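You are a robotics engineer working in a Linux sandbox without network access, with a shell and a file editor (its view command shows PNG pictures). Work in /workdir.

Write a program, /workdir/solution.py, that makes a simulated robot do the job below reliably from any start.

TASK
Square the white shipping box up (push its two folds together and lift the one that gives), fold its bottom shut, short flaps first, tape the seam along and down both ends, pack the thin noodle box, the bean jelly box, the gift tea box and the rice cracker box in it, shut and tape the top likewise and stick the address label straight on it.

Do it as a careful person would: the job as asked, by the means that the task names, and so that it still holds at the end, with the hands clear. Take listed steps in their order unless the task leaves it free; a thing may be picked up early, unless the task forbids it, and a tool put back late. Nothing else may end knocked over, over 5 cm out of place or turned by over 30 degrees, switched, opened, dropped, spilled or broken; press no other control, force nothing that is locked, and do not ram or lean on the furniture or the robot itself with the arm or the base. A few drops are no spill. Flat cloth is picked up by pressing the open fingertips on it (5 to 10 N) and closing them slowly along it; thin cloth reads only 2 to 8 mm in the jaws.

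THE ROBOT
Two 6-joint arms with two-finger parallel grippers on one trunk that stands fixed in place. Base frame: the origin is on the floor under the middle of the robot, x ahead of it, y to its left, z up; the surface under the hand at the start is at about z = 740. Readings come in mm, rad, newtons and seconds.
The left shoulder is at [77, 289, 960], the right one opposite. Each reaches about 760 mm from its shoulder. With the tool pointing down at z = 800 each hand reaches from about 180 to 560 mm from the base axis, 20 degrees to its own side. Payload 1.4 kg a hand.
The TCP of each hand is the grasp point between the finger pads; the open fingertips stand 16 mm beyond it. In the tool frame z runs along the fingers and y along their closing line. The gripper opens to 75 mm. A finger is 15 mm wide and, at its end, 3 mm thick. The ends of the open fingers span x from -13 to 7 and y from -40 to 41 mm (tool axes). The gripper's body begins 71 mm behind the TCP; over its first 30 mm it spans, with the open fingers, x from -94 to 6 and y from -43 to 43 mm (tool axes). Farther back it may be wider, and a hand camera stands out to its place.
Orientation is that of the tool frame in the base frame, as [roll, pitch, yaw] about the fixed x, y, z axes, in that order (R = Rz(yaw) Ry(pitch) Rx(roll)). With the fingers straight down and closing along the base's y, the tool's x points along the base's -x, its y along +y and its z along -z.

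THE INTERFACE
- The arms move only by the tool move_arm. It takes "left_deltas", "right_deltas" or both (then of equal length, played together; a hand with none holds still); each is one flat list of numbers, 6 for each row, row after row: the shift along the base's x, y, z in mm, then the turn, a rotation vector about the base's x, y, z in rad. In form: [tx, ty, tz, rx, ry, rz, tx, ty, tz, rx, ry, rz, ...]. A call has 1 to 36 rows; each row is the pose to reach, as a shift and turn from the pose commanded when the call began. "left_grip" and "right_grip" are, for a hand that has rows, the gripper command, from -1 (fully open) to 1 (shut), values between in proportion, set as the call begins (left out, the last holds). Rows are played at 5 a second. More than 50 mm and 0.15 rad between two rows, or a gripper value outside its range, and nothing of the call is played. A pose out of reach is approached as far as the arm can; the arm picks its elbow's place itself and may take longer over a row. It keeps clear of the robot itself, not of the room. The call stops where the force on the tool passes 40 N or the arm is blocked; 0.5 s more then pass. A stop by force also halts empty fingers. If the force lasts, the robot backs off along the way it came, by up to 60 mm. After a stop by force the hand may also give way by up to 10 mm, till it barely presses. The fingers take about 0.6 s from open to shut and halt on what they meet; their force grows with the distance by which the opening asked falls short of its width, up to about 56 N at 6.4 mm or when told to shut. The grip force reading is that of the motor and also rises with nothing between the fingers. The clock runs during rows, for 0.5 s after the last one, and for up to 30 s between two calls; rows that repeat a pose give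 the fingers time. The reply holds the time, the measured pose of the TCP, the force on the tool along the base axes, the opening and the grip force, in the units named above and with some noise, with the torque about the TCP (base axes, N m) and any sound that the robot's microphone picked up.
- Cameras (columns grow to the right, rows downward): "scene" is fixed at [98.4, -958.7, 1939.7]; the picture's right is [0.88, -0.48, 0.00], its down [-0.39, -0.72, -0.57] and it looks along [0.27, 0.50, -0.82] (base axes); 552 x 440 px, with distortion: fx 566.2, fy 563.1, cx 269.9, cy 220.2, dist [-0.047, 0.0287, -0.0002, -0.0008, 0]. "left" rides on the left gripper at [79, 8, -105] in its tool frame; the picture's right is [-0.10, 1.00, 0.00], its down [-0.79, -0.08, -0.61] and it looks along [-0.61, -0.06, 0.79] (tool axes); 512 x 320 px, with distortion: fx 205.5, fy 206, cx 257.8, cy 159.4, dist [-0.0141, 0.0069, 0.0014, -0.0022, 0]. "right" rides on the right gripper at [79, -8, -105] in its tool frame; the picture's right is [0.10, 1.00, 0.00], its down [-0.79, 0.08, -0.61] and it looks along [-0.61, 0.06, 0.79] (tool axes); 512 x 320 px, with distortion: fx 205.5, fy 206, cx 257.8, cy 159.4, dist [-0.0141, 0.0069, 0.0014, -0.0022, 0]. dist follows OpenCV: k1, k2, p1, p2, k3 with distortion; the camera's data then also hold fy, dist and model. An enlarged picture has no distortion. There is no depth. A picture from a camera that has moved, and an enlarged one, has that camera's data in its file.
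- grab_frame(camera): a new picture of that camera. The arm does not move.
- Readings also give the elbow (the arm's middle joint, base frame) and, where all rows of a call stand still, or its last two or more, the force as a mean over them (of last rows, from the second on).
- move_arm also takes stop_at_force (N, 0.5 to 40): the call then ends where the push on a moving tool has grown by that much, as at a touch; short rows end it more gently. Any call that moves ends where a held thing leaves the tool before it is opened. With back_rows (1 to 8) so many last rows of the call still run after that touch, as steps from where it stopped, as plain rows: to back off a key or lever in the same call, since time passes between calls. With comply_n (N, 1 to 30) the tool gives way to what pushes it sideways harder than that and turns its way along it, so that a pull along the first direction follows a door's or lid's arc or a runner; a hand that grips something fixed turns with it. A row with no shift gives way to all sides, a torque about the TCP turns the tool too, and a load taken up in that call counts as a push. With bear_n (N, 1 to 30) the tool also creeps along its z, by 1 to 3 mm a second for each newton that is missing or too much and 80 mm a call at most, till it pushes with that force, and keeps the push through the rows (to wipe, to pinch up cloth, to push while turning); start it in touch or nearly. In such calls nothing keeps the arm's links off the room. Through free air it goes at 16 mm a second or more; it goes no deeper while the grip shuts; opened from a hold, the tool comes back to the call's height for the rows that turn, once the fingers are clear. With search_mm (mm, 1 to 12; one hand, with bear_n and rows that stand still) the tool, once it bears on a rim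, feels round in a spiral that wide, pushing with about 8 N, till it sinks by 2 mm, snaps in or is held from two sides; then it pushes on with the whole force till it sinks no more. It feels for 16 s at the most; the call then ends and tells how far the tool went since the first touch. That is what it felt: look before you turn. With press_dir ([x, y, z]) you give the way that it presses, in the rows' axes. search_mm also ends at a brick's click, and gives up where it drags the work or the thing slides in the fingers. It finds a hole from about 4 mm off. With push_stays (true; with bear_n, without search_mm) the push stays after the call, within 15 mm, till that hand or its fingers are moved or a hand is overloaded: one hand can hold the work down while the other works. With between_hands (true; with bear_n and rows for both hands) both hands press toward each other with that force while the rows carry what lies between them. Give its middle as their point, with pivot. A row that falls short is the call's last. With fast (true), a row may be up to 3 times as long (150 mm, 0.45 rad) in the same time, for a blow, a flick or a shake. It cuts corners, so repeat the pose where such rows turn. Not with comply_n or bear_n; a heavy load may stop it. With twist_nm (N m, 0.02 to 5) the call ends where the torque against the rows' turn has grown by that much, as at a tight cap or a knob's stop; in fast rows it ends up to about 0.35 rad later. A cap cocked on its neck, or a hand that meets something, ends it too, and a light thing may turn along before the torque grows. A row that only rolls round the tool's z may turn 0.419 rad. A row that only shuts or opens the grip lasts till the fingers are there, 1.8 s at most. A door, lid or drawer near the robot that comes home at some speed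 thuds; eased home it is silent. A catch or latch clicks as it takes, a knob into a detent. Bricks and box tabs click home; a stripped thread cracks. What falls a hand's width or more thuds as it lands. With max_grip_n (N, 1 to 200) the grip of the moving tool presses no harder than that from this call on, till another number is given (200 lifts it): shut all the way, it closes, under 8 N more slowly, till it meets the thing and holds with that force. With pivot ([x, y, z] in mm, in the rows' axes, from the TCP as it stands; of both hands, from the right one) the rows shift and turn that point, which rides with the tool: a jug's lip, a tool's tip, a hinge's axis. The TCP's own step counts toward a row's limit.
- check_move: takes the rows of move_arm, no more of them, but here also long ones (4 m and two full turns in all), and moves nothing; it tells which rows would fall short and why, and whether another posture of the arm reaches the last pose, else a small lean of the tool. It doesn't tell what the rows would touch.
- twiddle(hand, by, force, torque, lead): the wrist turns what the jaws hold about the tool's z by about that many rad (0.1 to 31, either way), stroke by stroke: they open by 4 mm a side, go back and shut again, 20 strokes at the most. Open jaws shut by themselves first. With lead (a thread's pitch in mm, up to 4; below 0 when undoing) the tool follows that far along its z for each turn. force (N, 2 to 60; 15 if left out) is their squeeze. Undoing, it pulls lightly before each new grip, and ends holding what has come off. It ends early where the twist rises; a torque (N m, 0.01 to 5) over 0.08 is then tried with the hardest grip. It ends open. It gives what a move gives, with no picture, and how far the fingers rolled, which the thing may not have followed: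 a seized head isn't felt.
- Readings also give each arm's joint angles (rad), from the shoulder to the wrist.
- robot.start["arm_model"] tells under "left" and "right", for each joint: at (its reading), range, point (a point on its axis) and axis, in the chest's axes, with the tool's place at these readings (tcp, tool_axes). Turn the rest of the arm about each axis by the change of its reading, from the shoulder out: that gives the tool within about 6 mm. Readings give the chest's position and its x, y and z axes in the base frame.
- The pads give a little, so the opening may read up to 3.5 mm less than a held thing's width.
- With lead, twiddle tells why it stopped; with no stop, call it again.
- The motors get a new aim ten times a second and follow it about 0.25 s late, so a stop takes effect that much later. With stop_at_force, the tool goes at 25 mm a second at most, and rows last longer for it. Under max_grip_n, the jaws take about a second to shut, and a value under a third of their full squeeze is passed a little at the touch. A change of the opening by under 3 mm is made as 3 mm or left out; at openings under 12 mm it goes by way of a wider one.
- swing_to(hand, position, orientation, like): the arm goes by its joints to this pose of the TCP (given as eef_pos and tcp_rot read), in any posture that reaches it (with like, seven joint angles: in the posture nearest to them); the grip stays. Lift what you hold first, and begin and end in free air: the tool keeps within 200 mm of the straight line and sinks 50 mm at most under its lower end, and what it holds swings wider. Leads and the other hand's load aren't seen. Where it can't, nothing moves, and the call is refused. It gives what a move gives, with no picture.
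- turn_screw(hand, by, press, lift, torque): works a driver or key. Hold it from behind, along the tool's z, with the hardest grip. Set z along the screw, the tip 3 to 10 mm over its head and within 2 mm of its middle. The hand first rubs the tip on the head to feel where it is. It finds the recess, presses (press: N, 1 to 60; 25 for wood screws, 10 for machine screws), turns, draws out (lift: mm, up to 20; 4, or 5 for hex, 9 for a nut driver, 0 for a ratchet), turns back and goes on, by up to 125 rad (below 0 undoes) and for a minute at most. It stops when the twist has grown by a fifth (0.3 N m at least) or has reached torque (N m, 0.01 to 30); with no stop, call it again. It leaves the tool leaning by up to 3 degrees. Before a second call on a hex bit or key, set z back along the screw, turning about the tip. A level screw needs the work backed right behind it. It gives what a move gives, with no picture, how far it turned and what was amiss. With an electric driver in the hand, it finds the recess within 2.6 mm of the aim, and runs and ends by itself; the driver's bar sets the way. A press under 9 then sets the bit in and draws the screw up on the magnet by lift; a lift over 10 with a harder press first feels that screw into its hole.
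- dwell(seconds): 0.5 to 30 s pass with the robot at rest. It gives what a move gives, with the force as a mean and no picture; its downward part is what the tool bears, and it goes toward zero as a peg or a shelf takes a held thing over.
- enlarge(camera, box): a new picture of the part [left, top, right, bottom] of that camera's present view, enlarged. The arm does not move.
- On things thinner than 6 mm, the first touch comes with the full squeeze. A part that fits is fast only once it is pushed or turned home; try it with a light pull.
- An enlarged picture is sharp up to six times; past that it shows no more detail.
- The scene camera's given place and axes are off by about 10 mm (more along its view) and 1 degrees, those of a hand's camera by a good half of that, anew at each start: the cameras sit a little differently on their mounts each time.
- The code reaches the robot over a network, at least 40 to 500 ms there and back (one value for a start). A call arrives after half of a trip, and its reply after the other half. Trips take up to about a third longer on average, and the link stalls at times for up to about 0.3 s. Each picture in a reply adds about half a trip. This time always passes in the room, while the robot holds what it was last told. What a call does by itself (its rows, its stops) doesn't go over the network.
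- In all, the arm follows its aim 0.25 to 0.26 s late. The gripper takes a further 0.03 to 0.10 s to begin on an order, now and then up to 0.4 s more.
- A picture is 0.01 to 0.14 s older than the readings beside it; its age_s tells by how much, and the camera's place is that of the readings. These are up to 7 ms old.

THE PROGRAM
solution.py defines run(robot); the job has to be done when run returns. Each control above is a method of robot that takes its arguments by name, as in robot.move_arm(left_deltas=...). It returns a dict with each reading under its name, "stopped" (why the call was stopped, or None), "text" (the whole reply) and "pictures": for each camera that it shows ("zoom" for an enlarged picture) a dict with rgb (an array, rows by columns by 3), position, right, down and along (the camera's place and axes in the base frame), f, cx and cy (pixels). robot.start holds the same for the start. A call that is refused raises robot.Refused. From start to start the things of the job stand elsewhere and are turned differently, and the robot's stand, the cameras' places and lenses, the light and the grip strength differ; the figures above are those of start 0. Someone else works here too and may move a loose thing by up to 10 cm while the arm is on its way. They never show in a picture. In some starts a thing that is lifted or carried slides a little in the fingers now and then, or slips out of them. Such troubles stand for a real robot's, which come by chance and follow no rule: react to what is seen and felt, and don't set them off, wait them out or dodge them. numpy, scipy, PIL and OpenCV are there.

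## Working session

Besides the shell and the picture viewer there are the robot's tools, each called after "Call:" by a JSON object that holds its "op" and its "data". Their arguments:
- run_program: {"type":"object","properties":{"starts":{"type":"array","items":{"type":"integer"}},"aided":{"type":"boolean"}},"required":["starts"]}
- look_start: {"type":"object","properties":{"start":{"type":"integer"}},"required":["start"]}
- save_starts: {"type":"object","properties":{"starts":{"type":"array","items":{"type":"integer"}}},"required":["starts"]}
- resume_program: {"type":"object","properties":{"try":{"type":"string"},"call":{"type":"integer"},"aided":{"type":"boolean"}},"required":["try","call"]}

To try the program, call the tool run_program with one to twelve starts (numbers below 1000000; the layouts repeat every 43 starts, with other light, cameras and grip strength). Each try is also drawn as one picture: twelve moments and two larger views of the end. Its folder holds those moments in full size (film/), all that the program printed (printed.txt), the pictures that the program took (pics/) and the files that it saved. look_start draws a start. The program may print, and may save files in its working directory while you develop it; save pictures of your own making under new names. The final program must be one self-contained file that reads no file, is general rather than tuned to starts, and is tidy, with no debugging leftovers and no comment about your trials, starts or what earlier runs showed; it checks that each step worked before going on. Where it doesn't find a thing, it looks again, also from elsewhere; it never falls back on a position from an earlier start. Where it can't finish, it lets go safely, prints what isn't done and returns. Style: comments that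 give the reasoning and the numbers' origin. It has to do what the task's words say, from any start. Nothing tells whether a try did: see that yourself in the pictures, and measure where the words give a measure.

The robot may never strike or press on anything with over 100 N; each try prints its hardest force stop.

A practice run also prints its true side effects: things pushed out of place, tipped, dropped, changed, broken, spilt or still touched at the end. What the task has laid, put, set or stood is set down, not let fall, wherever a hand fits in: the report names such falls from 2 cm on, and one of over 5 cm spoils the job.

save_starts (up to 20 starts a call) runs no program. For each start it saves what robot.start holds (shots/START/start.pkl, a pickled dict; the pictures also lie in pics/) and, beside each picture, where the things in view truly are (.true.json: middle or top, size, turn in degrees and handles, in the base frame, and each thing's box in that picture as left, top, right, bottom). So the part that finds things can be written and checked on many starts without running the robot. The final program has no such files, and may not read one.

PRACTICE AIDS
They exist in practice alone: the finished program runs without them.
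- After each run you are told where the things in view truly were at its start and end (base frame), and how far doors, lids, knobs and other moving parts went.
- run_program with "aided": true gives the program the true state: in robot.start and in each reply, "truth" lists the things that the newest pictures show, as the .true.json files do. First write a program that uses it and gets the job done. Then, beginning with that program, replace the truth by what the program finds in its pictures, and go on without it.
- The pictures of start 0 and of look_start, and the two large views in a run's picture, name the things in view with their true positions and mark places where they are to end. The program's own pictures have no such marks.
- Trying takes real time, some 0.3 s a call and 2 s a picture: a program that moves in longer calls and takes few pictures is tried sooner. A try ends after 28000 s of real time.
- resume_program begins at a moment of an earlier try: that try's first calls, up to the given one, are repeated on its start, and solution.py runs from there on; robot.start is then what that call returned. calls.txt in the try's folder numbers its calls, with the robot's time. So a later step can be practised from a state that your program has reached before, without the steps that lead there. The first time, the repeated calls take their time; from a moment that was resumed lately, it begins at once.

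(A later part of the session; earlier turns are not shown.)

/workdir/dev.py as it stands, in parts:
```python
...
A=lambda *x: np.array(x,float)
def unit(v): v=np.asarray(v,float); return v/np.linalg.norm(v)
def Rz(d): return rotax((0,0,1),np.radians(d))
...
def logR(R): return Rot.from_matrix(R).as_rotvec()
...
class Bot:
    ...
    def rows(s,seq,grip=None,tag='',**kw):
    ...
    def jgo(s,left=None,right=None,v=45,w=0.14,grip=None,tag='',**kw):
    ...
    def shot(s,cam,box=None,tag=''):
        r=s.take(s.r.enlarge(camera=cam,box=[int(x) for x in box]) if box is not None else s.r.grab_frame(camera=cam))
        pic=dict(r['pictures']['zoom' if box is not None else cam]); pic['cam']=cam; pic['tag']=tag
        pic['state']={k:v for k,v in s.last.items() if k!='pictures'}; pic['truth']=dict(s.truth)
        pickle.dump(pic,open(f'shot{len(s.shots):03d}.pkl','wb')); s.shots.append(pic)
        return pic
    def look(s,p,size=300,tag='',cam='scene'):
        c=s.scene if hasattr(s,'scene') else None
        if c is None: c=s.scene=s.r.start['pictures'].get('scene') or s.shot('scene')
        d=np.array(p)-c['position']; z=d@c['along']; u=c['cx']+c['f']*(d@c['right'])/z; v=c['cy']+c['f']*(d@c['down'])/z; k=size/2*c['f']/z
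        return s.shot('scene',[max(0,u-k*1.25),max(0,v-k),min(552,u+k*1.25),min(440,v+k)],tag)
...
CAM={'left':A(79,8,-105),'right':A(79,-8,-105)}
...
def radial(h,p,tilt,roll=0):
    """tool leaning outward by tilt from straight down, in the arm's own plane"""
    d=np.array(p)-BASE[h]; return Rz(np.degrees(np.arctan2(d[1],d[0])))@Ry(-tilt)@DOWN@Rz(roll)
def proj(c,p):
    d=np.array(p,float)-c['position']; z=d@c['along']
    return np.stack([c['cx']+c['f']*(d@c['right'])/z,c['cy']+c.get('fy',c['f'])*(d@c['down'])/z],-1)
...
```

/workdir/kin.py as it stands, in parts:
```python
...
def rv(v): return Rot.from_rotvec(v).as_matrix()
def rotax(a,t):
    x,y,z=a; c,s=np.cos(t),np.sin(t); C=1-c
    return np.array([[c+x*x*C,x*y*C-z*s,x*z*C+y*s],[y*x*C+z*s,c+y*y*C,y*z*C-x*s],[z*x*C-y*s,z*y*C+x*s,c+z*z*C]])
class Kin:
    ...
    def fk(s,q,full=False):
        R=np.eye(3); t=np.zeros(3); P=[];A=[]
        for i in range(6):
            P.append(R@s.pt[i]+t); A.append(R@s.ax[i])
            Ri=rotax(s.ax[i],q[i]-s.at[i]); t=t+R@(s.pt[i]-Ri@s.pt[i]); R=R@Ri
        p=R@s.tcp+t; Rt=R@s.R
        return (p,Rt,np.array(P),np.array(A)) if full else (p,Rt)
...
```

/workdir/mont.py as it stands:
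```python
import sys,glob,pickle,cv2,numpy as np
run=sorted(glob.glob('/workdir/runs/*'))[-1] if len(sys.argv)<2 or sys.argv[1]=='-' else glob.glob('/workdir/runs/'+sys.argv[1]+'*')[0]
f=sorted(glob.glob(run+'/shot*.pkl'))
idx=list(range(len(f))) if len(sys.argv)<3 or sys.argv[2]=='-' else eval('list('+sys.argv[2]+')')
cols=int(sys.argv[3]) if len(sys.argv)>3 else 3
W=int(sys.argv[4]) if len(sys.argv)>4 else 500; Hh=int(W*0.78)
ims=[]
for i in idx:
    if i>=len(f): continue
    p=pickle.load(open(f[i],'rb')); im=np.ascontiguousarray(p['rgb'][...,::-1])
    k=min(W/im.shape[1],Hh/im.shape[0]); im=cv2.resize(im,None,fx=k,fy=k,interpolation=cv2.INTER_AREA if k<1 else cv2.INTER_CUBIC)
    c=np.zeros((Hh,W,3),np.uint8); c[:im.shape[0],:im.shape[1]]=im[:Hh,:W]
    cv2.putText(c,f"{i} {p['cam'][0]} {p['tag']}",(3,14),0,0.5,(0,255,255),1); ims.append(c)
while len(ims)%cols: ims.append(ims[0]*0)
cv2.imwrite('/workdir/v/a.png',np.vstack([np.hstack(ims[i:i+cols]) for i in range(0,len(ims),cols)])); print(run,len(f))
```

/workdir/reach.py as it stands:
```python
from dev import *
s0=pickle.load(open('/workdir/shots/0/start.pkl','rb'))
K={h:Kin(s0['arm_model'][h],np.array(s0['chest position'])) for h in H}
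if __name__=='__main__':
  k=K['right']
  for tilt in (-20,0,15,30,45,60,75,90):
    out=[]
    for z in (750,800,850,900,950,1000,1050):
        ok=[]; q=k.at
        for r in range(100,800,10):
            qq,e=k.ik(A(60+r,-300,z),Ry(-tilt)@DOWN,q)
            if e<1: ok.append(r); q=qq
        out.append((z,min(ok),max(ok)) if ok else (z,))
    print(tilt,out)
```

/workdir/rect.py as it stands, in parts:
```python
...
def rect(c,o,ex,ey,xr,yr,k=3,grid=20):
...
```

View /workdir/v/a.png

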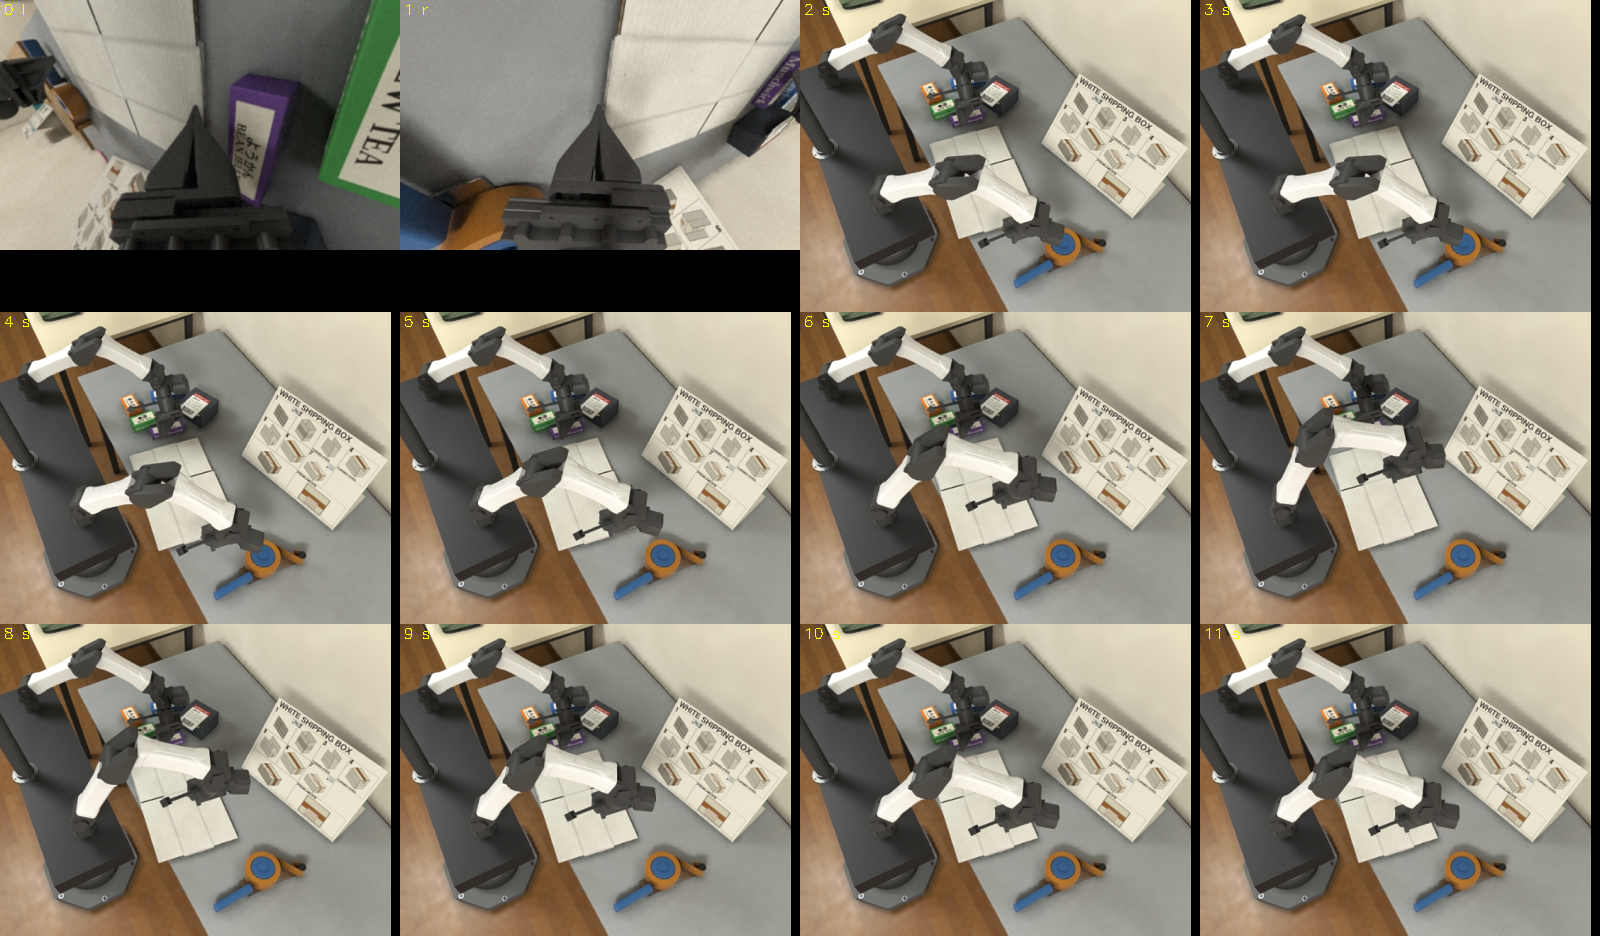

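```bash
cd /workdir; cat >> dev.py <<'EOF'
def camof(h,t,R):
    sg=1 if h=='left' else -1
    return dict(position=t+R@CAM[h],right=R@A(-0.1*sg,0.995,0),down=R@A(-0.787,-0.078*sg,-0.612),along=R@A(-0.609,-0.061*sg,0.791),f=205.5,cx=257.8,cy=159.4)
def qgo(b,h,q1,v=45,w=0.14,**kw):
    return b.jgo(**{h:b.K[h].fk(q1)},**kw)
EOF
cat > solution.py <<'EOF'
import sys; sys.path.insert(0,'/workdir')
from dev import *
def run(robot):
    b=Bot(robot); t=b.truth['box inside']; Rb=Rz(t['yaw']); u,v=Rb[:,0],Rb[:,1]; Z=A(0,0,1)
    O=A(*t['top'][:2],750)-120*u+44.5*v
    out=np.array([O+a*u+c*v for a in np.linspace(0,412,9) for c in (-136,136)]+[O+a*u+c*v for a in (0,412) for c in np.linspace(-100,100,5)])
    park={'left':([250,420,1020],radial('left',[250,420,0],10)),'right':([150,-550,1020],radial('right',[150,-550,0],10))}
    b.jgo(**park,grip={'left':1,'right':1})
    b.shot('scene'); b.look(O+206*u,420)
    rng=np.random.default_rng(1)
    for h in H:
        K=b.K[h]; n=0; tries=0
        while n<22 and tries<200000:
            tries+=1
            q=rng.uniform(K.rng[:,0]+.1,K.rng[:,1]-.1); q[0]=rng.uniform(-.5,1.3); q[1]=rng.uniform(-.5,1.4); q[4]=rng.uniform(.6,2.5)
            p,R,P,_=K.fk(q,True); c=camof(h,p,R)
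            if not(830<p[2]<1080 and 230<p[0]<560 and -560<p[1]<200 and c['position'][2]>880 and R[2,2]<-0.3 and P[3:,0].min()>150): continue
            if p[2]<880 and p[1]>O[1]-30: continue
            d=(out-c['position'])@c['along']; uv=proj(c,out)
            vis=(d>30)&(uv[:,0]>5)&(uv[:,0]<507)&(uv[:,1]>5)&(uv[:,1]<315)&~((abs(uv[:,0]-258)<120)&(uv[:,1]>215))&~((abs(uv[:,0]-258)<45)&(uv[:,1]>140))
            if vis.mean()<0.7: continue
            q0=b.q(h)
            if min(K.fk(q0+(q-q0)*a)[0][2] for a in np.linspace(.1,.9,9))<830: continue
            if np.abs(q-q0).max()>1.8: continue
            try: qgo(b,h,q,fast=True,v=100,w=0.3); b.rows({h:[b.cmd[h]]*2})
            except robot.Refused as e: b.p(e); continue
            b.shot(h); n+=1
        b.p(h,n,tries)
        b.jgo(**{h:park[h]})
EOF
```

```text
(no output)
```

Call:
{"op": "run_program", "data": {"starts": [0,1,7], "aided": true}}

```text
start 0: the program ran to its end; ended at 195 s after 137 calls; force stops 0; side effects: none; picture: runs/007_start0/film.png
truly, at the start (base frame, mm): white shipping box middle [407.0, -203.0, 742.0], turned -99.0 degrees; thin noodle box middle [559.0, 148.0, 754.0], turned -15.0 degrees; white shipping box inside top [363.0, -196.0, 828.0], turned -99.0 degrees; bean jelly box middle [393.0, -26.0, 755.0], turned -8.0 degrees; gift tea box middle [407.0, 55.0, 760.0], turned -1.0 degrees; rice cracker box middle [396.0, 154.0, 760.0], turned -90.0 degrees; address label middle [597.0, -10.0, 815.0], turned -67.0 degrees; white shipping box left bottom flap middle [324.0, -154.0, 749.0], turned to 0.0 degrees (shut 90.0, open 0.0); white shipping box front bottom flap middle [315.0, -188.0, 742.0], turned to 0.0 degrees (shut 90.0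, open 0.0); white shipping box left wall middle [413.0, -168.0, 749.0], turned to 2.0 degrees (shut 90.0, open 0.0); white shipping box back bottom flap middle [287.0, -355.0, 752.0], turned to 0.0 degrees (shut 90.0, open 0.0); white shipping box back wall middle [380.0, -371.0, 752.0], turned to 178.0 degrees (shut 90.0, open 0.0); white shipping box left top flap middle [502.0, -183.0, 749.0], turned to 0.0 degrees (shut 90.0, open 0.0); white shipping box front top flap middle [500.0, -218.0, 742.0], turned to 0.0 degrees (shut 90.0, open 0.0); white shipping box right bottom flap middle [285.0, -391.0, 745.0], turned to -0.0 degrees (shut 90.0, open 0.0); white shipping box right wall middle [374.0, -405.0, 745.0], turned to 2.0 degrees (shut 90.0, open 0.0)
truly, at the end (base frame, mm): thin noodle box middle [559.0, 148.0, 754.0], turned -15.0 degrees; white shipping box inside top [363.0, -196.0, 828.0], turned -99.0 degrees; bean jelly box middle [393.0, -26.0, 755.0], turned -8.0 degrees; gift tea box middle [407.0, 55.0, 760.0], turned -1.0 degrees; rice cracker box middle [396.0, 154.0, 760.0], turned -90.0 degrees; address label middle [597.0, -10.0, 815.0], turned -67.0 degrees; white shipping box right bottom flap middle [285.0, -391.0, 745.0], turned to -0.0 degrees (shut 90.0, open 0.0); white shipping box back bottom flap middle [287.0, -355.0, 752.0], turned to 0.0 degrees (shut 90.0, open 0.0); white shipping box right wall middle [374.0, -405.0, 745.0], turned to 2.0 degrees (shut 90.0, open 0.0); white shipping box back wall middle [380.0, -371.0, 752.0], turned to 178.0 degrees (shut 90.0, open 0.0); blue tape gun middle [460.0, -657.0, 769.0], turned 2.0 degrees; white shipping box right top flap middle [463.0, -420.0, 745.0], turned to -0.0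 degrees (shut 90.0, open 0.0); white shipping box back top flap middle [472.0, -386.0, 752.0], turned to 0.0 degrees (shut 90.0, open 0.0)
truly, parts that move: white shipping box left bottom flap turns from 90 (shut) to 0 (open) degrees: 0 at the start, 0 to 0 on the way, 0 at the end; white shipping box front bottom flap turns from 90 (shut) to 0 (open) degrees: 0 at the start, 0 to 0 on the way, 0 at the end; white shipping box left wall turns from 90 (shut) to 0 (open) degrees: 2 at the start, 2 to 2 on the way, 2 at the end; white shipping box back bottom flap turns from 90 (shut) to 0 (open) degrees: 0 at the start, 0 to 0 on the way, 0 at the end; white shipping box back wall turns from 90 (shut) to 0 (open) degrees: 178 at the start, 178 to 178 on the way, 178 at the end; white shipping box left top flap turns from 90 (shut) to 0 (open) degrees: 0 at the start, 0 to 0 on the way, 0 at the end; white shipping box front top flap turns from 90 (shut) to 0 (open) degrees: 0 at the start, 0 to 0 on the way, 0 at the end; white shipping box right bottom flap turns from 90 (shut) to 0 (open) degrees: -0 at the start, -0 to -0 on the way, -0 at the end

start 1: the program ran to its end; ended at 170 s after 137 calls; force stops 0; side effects: none; picture: runs/007_start1/film.png
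truly, at the start (base frame, mm): white shipping box middle [440.0, -65.0, 742.0], turned -90.0 degrees; thin noodle box middle [561.0, 299.0, 754.0], turned 87.0 degrees; white shipping box inside top [395.0, -65.0, 828.0], turned -90.0 degrees; bean jelly box middle [492.0, 275.0, 755.0], turned 95.0 degrees; gift tea box middle [454.0, 138.0, 760.0], turned -148.0 degrees; rice cracker box middle [305.0, 336.0, 760.0], turned -66.0 degrees; address label middle [575.0, 150.0, 815.0], turned -90.0 degrees; white shipping box left bottom flap middle [350.0, -30.0, 749.0], turned to 0.0 degrees (shut 90.0, open 0.0); white shipping box front bottom flap middle [346.0, -65.0, 742.0], turned to 0.0 degrees (shut 90.0, open 0.0); white shipping box left wall middle [440.0, -30.0, 749.0], turned to 2.0 degrees (shut 90.0, open 0.0); white shipping box back bottom flap middle [346.0, -235.0, 752.0], turned to 0.0 degrees (shut 90.0, open 0.0); white shipping box right bottom flap middle [350.0, -270.0, 745.0], turned to -0.0 degrees (shut 90.0, open 0.0); white shipping box back wall middle [440.0, -235.0, 752.0], turned to 178.0 degrees (shut 90.0, open 0.0); white shipping box left top flap middle [530.0, -30.0, 749.0], turned to 0.0 degrees (shut 90.0, open 0.0); white shipping box front top flap middle [534.0, -65.0, 742.0], turned to 0.0 degrees (shut 90.0, open 0.0); white shipping box right wall middle [440.0, -270.0, 745.0], turned to 2.0 degrees (shut 90.0, open 0.0)
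truly, at the end (base frame, mm): white shipping box middle [440.0, -65.0, 742.0], turned -90.0 degrees; thin noodle box middle [561.0, 299.0, 754.0], turned 87.0 degrees; white shipping box inside top [395.0, -65.0, 828.0], turned -90.0 degrees; bean jelly box middle [492.0, 275.0, 755.0], turned 95.0 degrees; gift tea box middle [454.0, 138.0, 760.0], turned -148.0 degrees; rice cracker box middle [305.0, 336.0, 760.0], turned -66.0 degrees; address label middle [575.0, 150.0, 815.0], turned -90.0 degrees; blue tape gun middle [474.0, -496.0, 769.0], turned 10.0 degrees; white shipping box right bottom flap middle [350.0, -270.0, 745.0], turned to -0.0 degrees (shut 90.0, open 0.0); white shipping box back bottom flap middle [346.0, -235.0, 752.0], turned to 0.0 degrees (shut 90.0, open 0.0)
truly, parts that move: white shipping box left bottom flap turns from 90 (shut) to 0 (open) degrees: 0 at the start, 0 to 0 on the way, 0 at the end; white shipping box front bottom flap turns from 90 (shut) to 0 (open) degrees: 0 at the start, 0 to 0 on the way, 0 at the end; white shipping box left wall turns from 90 (shut) to 0 (open) degrees: 2 at the start, 2 to 2 on the way, 2 at the end; white shipping box back bottom flap turns from 90 (shut) to 0 (open) degrees: 0 at the start, 0 to 0 on the way, 0 at the end; white shipping box right bottom flap turns from 90 (shut) to 0 (open) degrees: -0 at the start, -0 to -0 on the way, -0 at the end; white shipping box back wall turns from 90 (shut) to 0 (open) degrees: 178 at the start, 178 to 178 on the way, 178 at the end; white shipping box left top flap turns from 90 (shut) to 0 (open) degrees: 0 at the start, 0 to 0 on the way, 0 at the end; white shipping box front top flap turns from 90 (shut) to 0 (open) degrees: 0 at the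 start, 0 to 0 on the way, 0 at the end

start 7: the program ran to its end; ended at 177 s after 137 calls; force stops 0; side effects: none; picture: runs/007_start7/film.png
truly, at the start (base frame, mm): white shipping box middle [457.0, -307.0, 742.0], turned -68.0 degrees; thin noodle box middle [522.0, 159.0, 754.0], turned -94.0 degrees; white shipping box inside top [416.0, -324.0, 828.0], turned -68.0 degrees; bean jelly box middle [450.0, -38.0, 755.0], turned 62.0 degrees; gift tea box middle [414.0, 150.0, 760.0], turned -7.0 degrees; rice cracker box middle [359.0, 34.0, 760.0], turned -89.0 degrees; address label middle [617.0, -22.0, 815.0], turned -90.0 degrees; white shipping box left bottom flap middle [361.0, -308.0, 749.0], turned to 0.0 degrees (shut 90.0, open 0.0); white shipping box front bottom flap middle [370.0, -342.0, 742.0], turned to 0.0 degrees (shut 90.0, open 0.0); white shipping box left wall middle [444.0, -275.0, 749.0], turned to 2.0 degrees (shut 90.0, open 0.0); white shipping box left top flap middle [528.0, -241.0, 749.0], turned to 0.0 degrees (shut 90.0, open 0.0); white shipping box front top flap middle [544.0, -273.0, 742.0], turned to 0.0 degrees (shut 90.0, open 0.0); white shipping box back bottom flap middle [433.0, -500.0, 752.0], turned to 0.0 degrees (shut 90.0, open 0.0); white shipping box back wall middle [520.0, -465.0, 752.0], turned to 178.0 degrees (shut 90.0, open 0.0); white shipping box back top flap middle [607.0, -430.0, 752.0], turned to 0.0 degrees (shut 90.0, open 0.0)
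truly, at the end (base frame, mm): white shipping box middle [457.0, -307.0, 742.0], turned -68.0 degrees; thin noodle box middle [522.0, 159.0, 754.0], turned -94.0 degrees; white shipping box inside top [416.0, -324.0, 828.0], turned -68.0 degrees; bean jelly box middle [450.0, -38.0, 755.0], turned 62.0 degrees; gift tea box middle [414.0, 150.0, 760.0], turned -7.0 degrees; rice cracker box middle [359.0, 34.0, 760.0], turned -89.0 degrees; address label middle [617.0, -22.0, 815.0], turned -90.0 degrees; white shipping box back bottom flap middle [433.0, -500.0, 752.0], turned to 0.0 degrees (shut 90.0, open 0.0); white shipping box right bottom flap middle [450.0, -531.0, 745.0], turned to -0.0 degrees (shut 90.0, open 0.0); white shipping box front bottom flap middle [370.0, -342.0, 742.0], turned to 0.0 degrees (shut 90.0, open 0.0); white shipping box left bottom flap middle [361.0, -308.0, 749.0], turned to 0.0 degrees (shut 90.0, open 0.0)
truly, parts that move: white shipping box left bottom flap turns from 90 (shut) to 0 (open) degrees: 0 at the start, 0 to 0 on the way, 0 at the end; white shipping box front bottom flap turns from 90 (shut) to 0 (open) degrees: 0 at the start, 0 to 0 on the way, 0 at the end; white shipping box left wall turns from 90 (shut) to 0 (open) degrees: 2 at the start, 2 to 2 on the way, 2 at the end; white shipping box left top flap turns from 90 (shut) to 0 (open) degrees: 0 at the start, 0 to 0 on the way, 0 at the end; white shipping box front top flap turns from 90 (shut) to 0 (open) degrees: 0 at the start, 0 to 0 on the way, 0 at the end; white shipping box back bottom flap turns from 90 (shut) to 0 (open) degrees: 0 at the start, 0 to 0 on the way, 0 at the end; white shipping box back wall turns from 90 (shut) to 0 (open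) degrees: 178 at the start, 178 to 178 on the way, 178 at the end; white shipping box back top flap turns from 90 (shut) to 0 (open) degrees: 0 at the start, 0 to 0 on the way, 0 at the end
```

```bash
cd /workdir; ls runs; for d in $(ls -d runs/* | tail -3); do grep -v "^ t=" $d/log.txt | cut -c1-200 | head -8; done; python3 mont.py 007 "[0,1,2,5,8,12,16,25,28,32,36,40]" 4 400
```

```text
002_start0
003_start0
004_start0
005_start0
006_start0
007_start0
007_start1
007_start7
left 22 4773
   ! None ["right hand out of reach, approached as far as the arm can: row 19 (row 19: the arm would meet the robot's body; short by 13.0 mm and 0.122 rad)"]
right 22 27262
left 22 8741
   ! None ["right hand out of reach, approached as far as the arm can: row 5 (row 5: the arm would meet the robot's body; short by 13.0 mm and 0.07 rad)"]
right 22 9640
left 22 2331
right 22 8602
/workdir/runs/007_start1 46
```

View /workdir/v/a.png

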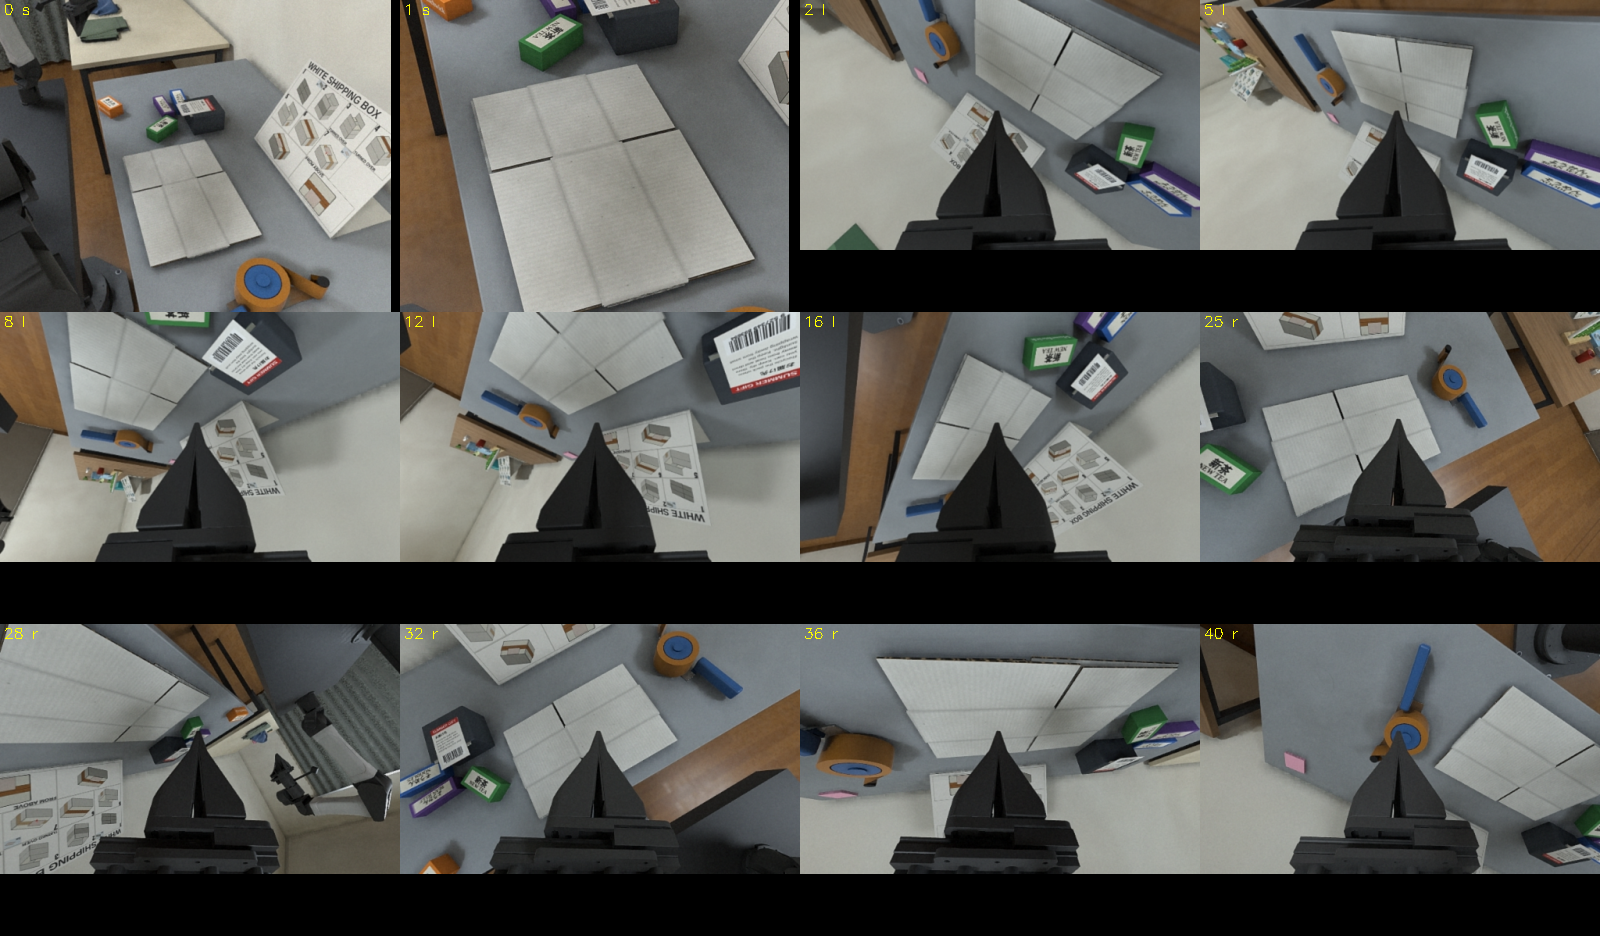

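```bash
cd /workdir; cat > edge.py <<'EOF'
from dev import *
import glob
from scipy.ndimage import map_coordinates, gaussian_filter
def camR(c): return Rot.from_matrix(np.c_[c['right'],c['down'],c['along']]).as_matrix()
def project(c,R,t,P):
    X=(P-t)@R; z=np.maximum(X[:,2],1); x=X[:,0]/z; y=X[:,1]/z
    if 'dist' in c:
        k1,k2,p1,p2,_=c['dist']; r2=np.minimum(x*x+y*y,4); k=1+k1*r2+k2*r2*r2
        x,y=x*k+2*p1*x*y+p2*(r2+2*x*x),y*k+p1*(r2+2*y*y)+2*p2*x*y
    return np.c_[c['cx']+c['f']*x,c['cy']+c.get('fy',c['f'])*y]
def flat_edges():
    """(p0,p1,inward) in carton frame: origin under the front wall's middle, u along, v to top flaps"""
    S=[]; zl=lambda u:np.interp(u,[-120,50,290],[7.5,13.5,13.5])
    for sg in (-1,1):
        S+=[((-112,sg*133,zl(-112)),(42,sg*133,zl(42)),(0,-sg,0)),((58,sg*137,13.5),(282,sg*137,13.5),(0,-sg,0)),
            ((-117,sg*58,7.5),(-117,sg*128,7.5),(1,0,0)),((287,sg*58,13.5),(287,sg*132,13.5),(-1,0,0)),
            ((47,sg*58,13.5),(47,sg*128,13.5),(-1,0,0)),((53,sg*58,13.5),(53,sg*132,13.5),(1,0,0))]
    return S
def sample(S,step=10):
    P=[];T=[];N=[];I=[]
    for k,(a,b,n) in enumerate(S):
        a,b=np.array(a,float),np.array(b,float); m=max(2,int(np.linalg.norm(b-a)/step))
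        for s in (np.arange(m)+.5)/m: P.append(a+(b-a)*s); T.append(unit(b-a)); N.append(n); I.append(k)
    return np.array(P),np.array(T),np.array(N,float),np.array(I)
def gripmask(c):
    m=np.zeros(c['rgb'].shape[:2],np.uint8)
    if c['cam']!='scene': cv2.fillPoly(m,[np.array([(253,122),(175,225),(165,258),(100,285),(100,320),(410,320),(410,285),(345,258),(335,225)])],1)
    return m
def search(c,g,mask,R,t,P,T,N,rng):
    uv=project(c,R,t,P); d=project(c,R,t,P+T)-uv; d/=np.linalg.norm(d,axis=1)[:,None]+1e-9
    n=np.c_[-d[:,1],d[:,0]]; n*=np.sign(((project(c,R,t,P+N)-uv)*n).sum(1))[:,None]
    s=np.arange(-rng-1,rng+1.01,.5); Q=uv[:,None]+s[None,:,None]*n[:,None]
    prof=sum(map_coordinates(g,[(Q+k*d[:,None])[...,1],(Q+k*d[:,None])[...,0]],order=1,mode='nearest') for k in (-1.5,0,1.5))/3
    bad=map_coordinates(mask,[Q[...,1],Q[...,0]],order=0,mode='constant',cval=1)>0
    gr=prof[:,2:]-prof[:,:-2]; gr[bad[:,2:]|bad[:,:-2]]=0; ss=s[1:-1]
    j=np.argmax((gr*np.exp(-.5*(ss/rng)**2))[:,1:-1],1)+1; i=np.arange(len(P))
    a,b_,c_=gr[i,j-1],gr[i,j],gr[i,j+1]
    off=ss[j]+.5*np.clip(.5*(a-c_)/np.minimum(a-2*b_+c_,-1e-6),-1,1)
    ok=(b_>4)&((P-t)@R[:,2]>30)&~bad[:,len(s)//2-3:len(s)//2+4].any(1)
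    return uv+off[:,None]*n,n,ok,b_
from scipy.optimize import least_squares
def fitpose(c,P,T,N,R0=None,t0=None,rngs=(25,18,12,8,5,3,2,2)):
    g=gaussian_filter(c['rgb'].astype(float).min(2),.6); mask=gripmask(c)
    R0=camR(c) if R0 is None else R0; t0=c['position'] if t0 is None else t0; x=np.zeros(6)
    pose=lambda x:(rv(x[3:]/300)@R0,t0+x[:3])
    for rng in rngs:
        m,n,ok,w=search(c,g,mask,*pose(x),P,T,N,rng)
        f=lambda x:np.r_[((project(c,*pose(x),P[ok])-m[ok])*n[ok]).sum(1),x/np.array([10,10,10,20,20,20])*rng/8]
        r=least_squares(f,x,loss='cauchy',f_scale=max(.4,rng/5)); x=r.x
    res=np.full(len(P),np.nan); res[ok]=f(x)[:-6]
    return pose(x),res,(m,n,ok),r.jac
def load(run): return [pickle.load(open(f,'rb')) for f in sorted(glob.glob(f'/workdir/runs/{run}/shot*.pkl'))]
def cartonframe(c):
    T=c['truth']; t=T['box inside']; Rb=Rz(t['yaw'])
    return Rb,A(*t['top'][:2],740)+44.5*Rb[:,1]
if __name__=='__main__':
    from rect import rect
    S=load('007_start1'); P,T,N,I=sample(flat_edges()); Rb,O=cartonframe(S[0]); c=S[1]
    (R,t),res,_,_=fitpose(c,O+P@Rb.T,T@Rb.T,N@Rb.T)
    print(t-c['position'],np.degrees(logR(R@camR(c).T)),[round(np.nanmedian(res[I==k]),2) for k in range(I.max()+1)])
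    c2=dict(c,position=t,right=R[:,0],down=R[:,1],along=R[:,2])
    cv2.imwrite('v/a.png',rect(c2,O+A(0,0,13.5),Rb[:,0],Rb[:,1],(-140,310),(-155,155),2.6))
    for run in ('007_start0','007_start1','007_start7'):
        S=load(run); Rb,O=cartonframe(S[0]); out=[]; RES=[]
        for c in S:
            (R,t),res,obs,J=fitpose(c,O+P@Rb.T,T@Rb.T,N@Rb.T)
            out.append((R,t,res,obs)); RES.append(res)
            if run=='007_start0': print(c['cam'][0],t-c['position'],np.degrees(logR(R@camR(c).T)),(np.abs(res)<1).sum(),np.isfinite(res).sum(),round(np.nanmedian(np.abs(res)),2))
        RES=np.array(RES); print([round(np.nanmedian(RES[:,I==k]),2) for k in range(I.max()+1)])
        pickle.dump(out,open(f'runs/{run}/fit.pkl','wb'))
EOF
python3 edge.py | sed 's/np.float64//g'
```

```text
[ 6.2  8.3 -1.9] [ 0.9  0.3 -0.4] [(-0.12), (0.05), (-0.04), (0.03), (0.17), (0.26), (-0.07), (0.01), (0.12), (0.08), (0.11), (0.35)]
s [ 16.8 -21.   -4.4] [0.8 1.1 1.2] 105 108 0.1
s [-3.4 -2.1 24.4] [-0.4  0.7  0.8] 106 107 0.05
l [-0.7  5.  -1.9] [-0.5  1.9  0.8] 123 130 0.13
l [-3.5  6.6 -0. ] [-0.9  2.5  0.8] 113 119 0.14
l [-7.5  2.3  0.2] [0.  1.8 2.5] 129 130 0.12
l [ 3.6  6.  -5. ] [0.6 2.5 1.2] 106 106 0.08
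l [-2.   3.8  0.5] [-0.9  2.6  0.9] 111 128 0.17
l [-0.9  5.8 -3.5] [-0.1  2.5  1.3] 113 113 0.09
l [-3.3  4.7 -1.1] [0.  2.1 1.8] 118 118 0.1
l [-3.2  2.4 -2.7] [-1.   2.4  0.9] 129 130 0.14
l [-1.   2.4  2.1] [-0.4  3.   1.3] 111 128 0.16
l [-2.3  4.6  0.9] [0.1 1.9 2.1] 107 107 0.09
l [-8.1  0.5  0.9] [-0.7  1.7  2. ] 130 130 0.16
l [ 0.3  9.1 -0.6] [0.7 2.7 1.3] 108 108 0.1
l [-1.4  4.8 -0.3] [-0.3  1.1  1.5] 114 116 0.11
l [-1.5  4.6  2.4] [-0.8  1.8  2. ] 128 130 0.16
l [ 1.4  6.2 -1.6] [0.2 2.5 0.8] 106 112 0.21
l [-0.   4.6 -3.4] [-0.   1.8  1.9] 120 121 0.11
l [-2.5  5.4  3.2] [-0.1  1.8  1.8] 107 107 0.08
l [ 1.5  3.3 -2.3] [0.5 1.2 2.2] 113 113 0.09
l [-1.3  2.5 -3.8] [0.1 1.8 1.2] 97 97 0.08
l [-4.1  5.3  1.3] [-0.1  2.2  1. ] 125 130 0.17
l [-2.6  4.5  2.6] [-0.8  1.   1.9] 130 130 0.1
l [1.7 5.4 0.5] [0.9 1.7 2.2] 112 113 0.08
r [ 2.1 -5.9 10.4] [1.8 0.4 0.6] 75 75 0.11
r [-1.6 -1.5  5.5] [-0.6  2.2  0.4] 104 104 0.1
r [-4.8 -1.9  6.9] [-0.5  2.1  1.1] 112 113 0.09
r [ 0.6 -2.7 10.6] [1.7 1.  1.1] 87 87 0.1
r [-0.1 -2.3  2.5] [-1.8  1.6 -1.2] 94 94 0.06
r [ 4.7 -3.1  0.3] [-0.6  2.4 -0.9] 82 82 0.07
r [-1.4 -2.6 -1.2] [-2.1  2.   0.6] 108 108 0.07
r [-0.1  1.7  3.8] [2.5 0.4 1.3] 111 117 0.09
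r [ 0.8 -1.  -0.7] [-0.8  2.5  0.4] 105 108 0.09
r [-1.2  0.8  0.9] [1.9 0.6 1.8] 91 91 0.09
r [-0.3 -0.6  1.8] [0.3 2.3 1.1] 105 105 0.06
r [ 2.4 -3.6 -4.9] [-2.2  1.9  0.4] 123 126 0.08
r [ 0.8 -0.8  7.2] [ 2.2 -0.   1.1] 87 87 0.1
r [ 4.6 -3.4 -0.1] [-0.2  2.8  0.8] 87 87 0.09
r [-0.  -2.5  1.1] [-1.5  1.9 -0.4] 103 103 0.07
r [-1.4  0.5  4.8] [2.1 0.7 1.3] 103 104 0.08
r [-3.9 -6.2  9.2] [1.  0.9 1.1] 103 103 0.08
r [-3.  -1.2  8.4] [1.4 1.2 1.5] 100 100 0.11
r [ 2.  -5.9 11.3] [1.3 0.9 0.7] 79 79 0.08
r [82.9 -8.8 10.4] [ 0.3  9.1 -4.7] 40 64 0.63
r [-1.1 -3.7  7.1] [0.3 2.  1.5] 100 101 0.08
r [-5.7 -7.2  1.7] [-1.3  1.8  1.7] 83 83 0.1
[(-0.0), (-0.03), (-0.0), (0.0), (-0.05), (-0.01), (0.0), (-0.03), (0.02), (0.06), (-0.15), (-0.15)]
[(-0.0), (-0.02), (-0.02), (-0.01), (0.01), (0.03), (-0.0), (-0.02), (0.03), (0.07), (-0.06), (-0.03)]
[(0.03), (-0.04), (0.01), (0.09), (-0.31), (-0.11), (0.03), (-0.04), (-0.01), (0.04), (-0.25), (-0.22)]
```

View /workdir/v/a.png

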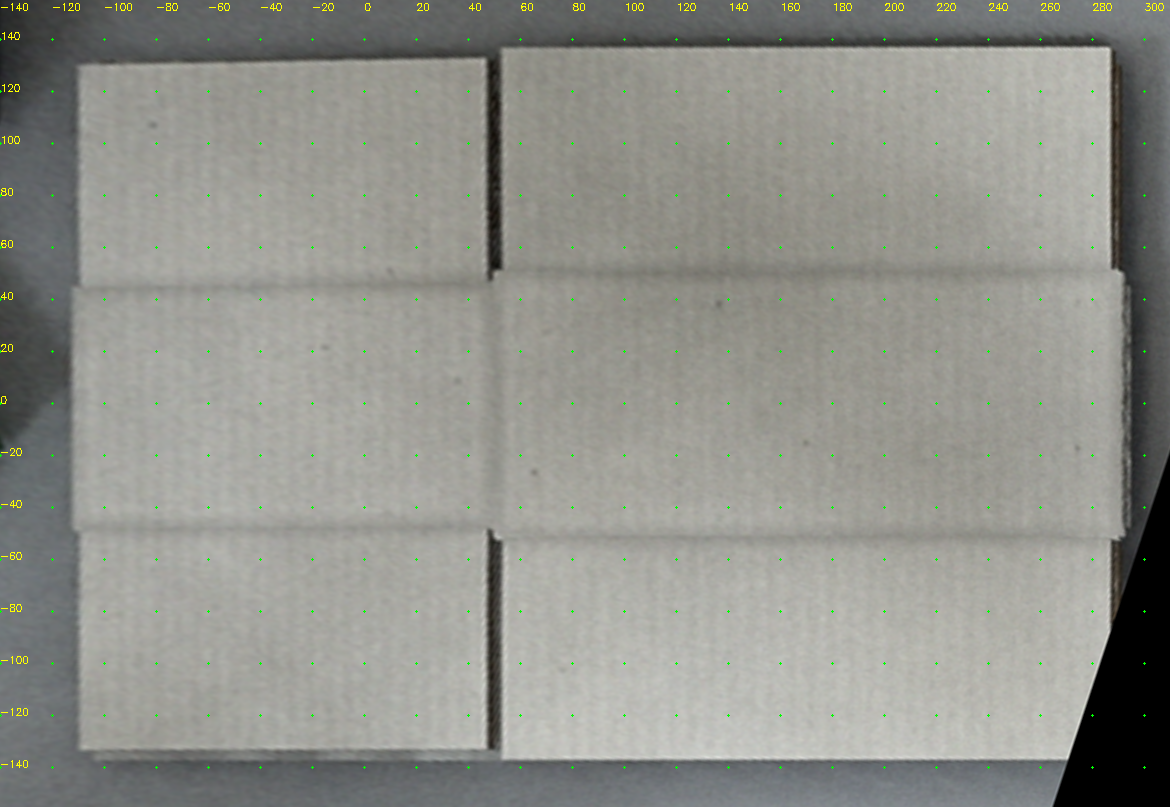

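```bash
cd /workdir; cat > calib.py <<'EOF'
from edge import *
from reach import K
np.set_printoptions(precision=2)
def grav(k,q):
    p,R,P,Ax=k.fk(q,True)
    com=[(P[1]+P[2])/2,(P[2]+P[3])/2,(P[3]+P[4])/2,(P[4]+P[5])/2,p+R@A(-40,0,-100)]; m=[1.24,.85,.46,.35,.7]
    return np.array([sum(Ax[i]@np.cross(com[j]-P[i],A(0,0,-9.81*m[j])) for j in range(max(0,i-1),5))/1000 for i in range(6)]),P,Ax
P0,T0,N0,I0=sample(flat_edges())
def data(run,h):
    S=load(run); F=pickle.load(open(f'runs/{run}/fit.pkl','rb')); Rb,O=cartonframe(S[0]); D=[]; qp=None
    for c,(R,t,res,(m,n,ok)) in zip(S,F):
        if c['cam']!=h: continue
        q=np.array(c['state'][h+'_joint angles'])[[0,1,3,4,5,6]]
        dirn=np.sign(q-qp) if qp is not None else 0*q; qp=q
        if np.nanmedian(np.abs(res))>.3 or np.linalg.norm(t-c['position'])>25: continue
        good=ok&(np.abs(np.nan_to_num(res,nan=9))<1)
        tau,P,Ax=grav(K[h],q)
        D.append(dict(c=c,q=q,tau=tau,P=P,Ax=Ax,dir=dirn,W=(O+P0@Rb.T)[good],m=m[good],n=n[good],R=R,t=t,fkerr=K[h].fk(q)[0]-c['state'][h+'_eef_pos'],R0=camR(c)))
    return D
def model(d,x,use):
    dq=np.radians(x[:6]+use[0]*x[12:18]*d['tau']+use[1]*x[18:24]*np.tanh(d['tau']/.05)+use[2]*x[24:30]*d['dir'])
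    R=d['R0']; t=d['c']['position']+R@x[6:9]; R=R@rv(np.radians(x[9:12]))
    for i in range(5,-1,-1):
        Ri=rotax(d['Ax'][i],dq[i]); t=d['P'][i]+Ri@(t-d['P'][i]); R=Ri@R
    return R,t
if __name__=='__main__':
  for run in ('007_start0','007_start1','007_start7'):
    for h in H:
        D=data(run,h); print(run,h,len(D),'fkerr',np.abs([d['fkerr'] for d in D]).max(0))
        for use in ((0,0,0),(1,0,0),(1,1,0),(1,1,1)):
            f=lambda x:np.concatenate([((project(d['c'],*model(d,x,use),d['W'])-d['m'])*d['n']).sum(1) for d in D]+[x/np.r_[[2]*6,[4]*3,[.6]*3,[2]*18]])
            r=least_squares(f,np.zeros(30)); x=r.x
            E=np.array([np.r_[model(d,x,use)[1]-d['t'],np.degrees(logR(model(d,x,use)[0]@d['R'].T))] for d in D])
            print(use,'rms px %.2f'%np.sqrt(np.mean(r.fun**2)),E.std(0))
            if use==(1,1,1): print('  off',x[:6],'mount',x[6:12],'\n  c',x[12:18],'bl',x[18:24],'dir',x[24:])
EOF
python3 calib.py
```

```text
007_start0 left 22 fkerr [0.67 0.83 1.01]
(0, 0, 0) rms px 0.62 [2.34 2.08 1.81 0.18 0.22 0.19]
(1, 0, 0) rms px 0.60 [2.05 1.58 1.57 0.13 0.15 0.18]
(1, 1, 0) rms px 0.60 [2.05 1.57 1.57 0.13 0.15 0.18]
(1, 1, 1) rms px 0.47 [1.92 1.01 1.42 0.11 0.19 0.13]
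  off [-0.85 -0.07 -0.03  0.57 -0.78  1.42] mount [ 4.37  0.21 -0.45 -0.33  0.15 -0.12] 
  c [ 0.    0.03  0.01  0.36  0.7  -0.07] bl [-0.   -0.07 -0.03  0.56  0.02 -0.07] dir [-0.14 -0.02  0.   -0.03 -0.03 -0.08]
007_start0 right 21 fkerr [0.37 0.64 0.64]
(0, 0, 0) rms px 1.77 [2.34 2.58 2.67 0.59 0.36 0.18]
(1, 0, 0) rms px 1.63 [2.37 2.82 3.25 0.52 0.38 0.18]
(1, 1, 0) rms px 1.38 [2.2  2.3  3.15 0.47 0.37 0.2 ]
(1, 1, 1) rms px 1.26 [2.45 1.92 3.05 0.47 0.37 0.21]
  off [-0.76  0.18 -0.3   2.93 -1.76 -0.78] mount [-0.16  2.03 -0.17  0.11  0.42 -0.57] 
  c [ 0.   -0.09 -0.2   0.81 -2.42 -0.19] bl [ 0.    0.18 -0.3  -0.31  0.58  0.4 ] dir [-0.23 -0.01  0.08  0.01 -0.02  0.03]
007_start1 left 20 fkerr [0.69 0.49 0.71]
(0, 0, 0) rms px 0.91 [1.57 1.39 1.28 0.2  0.22 0.2 ]
(1, 0, 0) rms px 0.76 [1.17 0.88 1.18 0.16 0.13 0.18]
(1, 1, 0) rms px 0.71 [1.14 0.84 1.2  0.16 0.13 0.16]
(1, 1, 1) rms px 0.54 [1.28 1.02 1.42 0.16 0.21 0.12]
  off [-0.48  0.24 -0.61  0.74 -0.5  -2.27] mount [ 3.2  -4.39 13.65  0.01  0.3  -0.27] 
  c [ 0.    0.02  0.11  0.39 -0.43 -0.07] bl [-0.    0.24 -0.61  0.28  0.09  0.3 ] dir [-0.13 -0.02  0.1   0.05 -0.05 -0.02]
007_start1 right 22 fkerr [0.53 0.68 0.72]
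(0, 0, 0) rms px 2.30 [2.32 3.65 4.26 0.64 0.3  0.32]
(1, 0, 0) rms px 1.95 [2.75 3.56 4.58 0.64 0.44 0.33]
(1, 1, 0) rms px 1.87 [2.69 3.31 4.41 0.63 0.45 0.25]
(1, 1, 1) rms px 1.65 [2.63 3.22 3.82 0.52 0.49 0.22]
  off [-0.28  0.65 -0.51  5.01  0.23  1.05] mount [-1.1  -1.96 10.88  0.42  0.73  0.35] 
  c [ 0.   -0.21 -0.32  0.66 -1.64 -0.57] bl [ 0.    0.65 -0.51  0.1   0.24 -0.01] dir [-0.27  0.1   0.11 -0.15 -0.31 -0.04]
007_start7 left 20 fkerr [0.44 0.52 0.53]
(0, 0, 0) rms px 1.01 [3.65 2.95 5.7  0.32 0.21 0.31]
(1, 0, 0) rms px 0.91 [4.23 2.6  4.1  0.21 0.22 0.27]
(1, 1, 0) rms px 0.91 [4.29 2.67 4.05 0.22 0.24 0.25]
(1, 1, 1) rms px 0.86 [4.37 2.58 3.86 0.2  0.27 0.26]
  off [-1.55 -0.71  0.71 -0.29 -3.44  2.71] mount [-1.69 -1.18 -6.82 -0.97 -0.1  -0.33] 
  c [-0.    0.12 -0.01  0.45  0.84 -0.47] bl [ 0.   -0.71  0.71 -0.29  0.13 -0.01] dir [-0.02  0.03  0.02  0.06  0.07 -0.07]
007_start7 right 18 fkerr [0.55 0.57 0.82]
(0, 0, 0) rms px 2.02 [3.04 4.38 4.16 0.3  0.28 0.21]
(1, 0, 0) rms px 1.39 [3.34 4.4  2.69 0.41 0.58 0.23]
(1, 1, 0) rms px 1.34 [3.38 4.43 2.81 0.4  0.6  0.28]
(1, 1, 1) rms px 1.25 [3.64 4.28 2.78 0.4  0.64 0.29]
  off [ 0.68 -1.82  1.51 -5.16  1.52 -0.7 ] mount [ -0.12  -2.9  -15.69  -0.9    0.22   0.66] 
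  c [-0.    0.27  0.07 -0.1   0.87  0.92] bl [-0.   -1.82  1.51 -0.1   0.24  1.86] dir [-0.07  0.02  0.03  0.16  0.09 -0.21]
```

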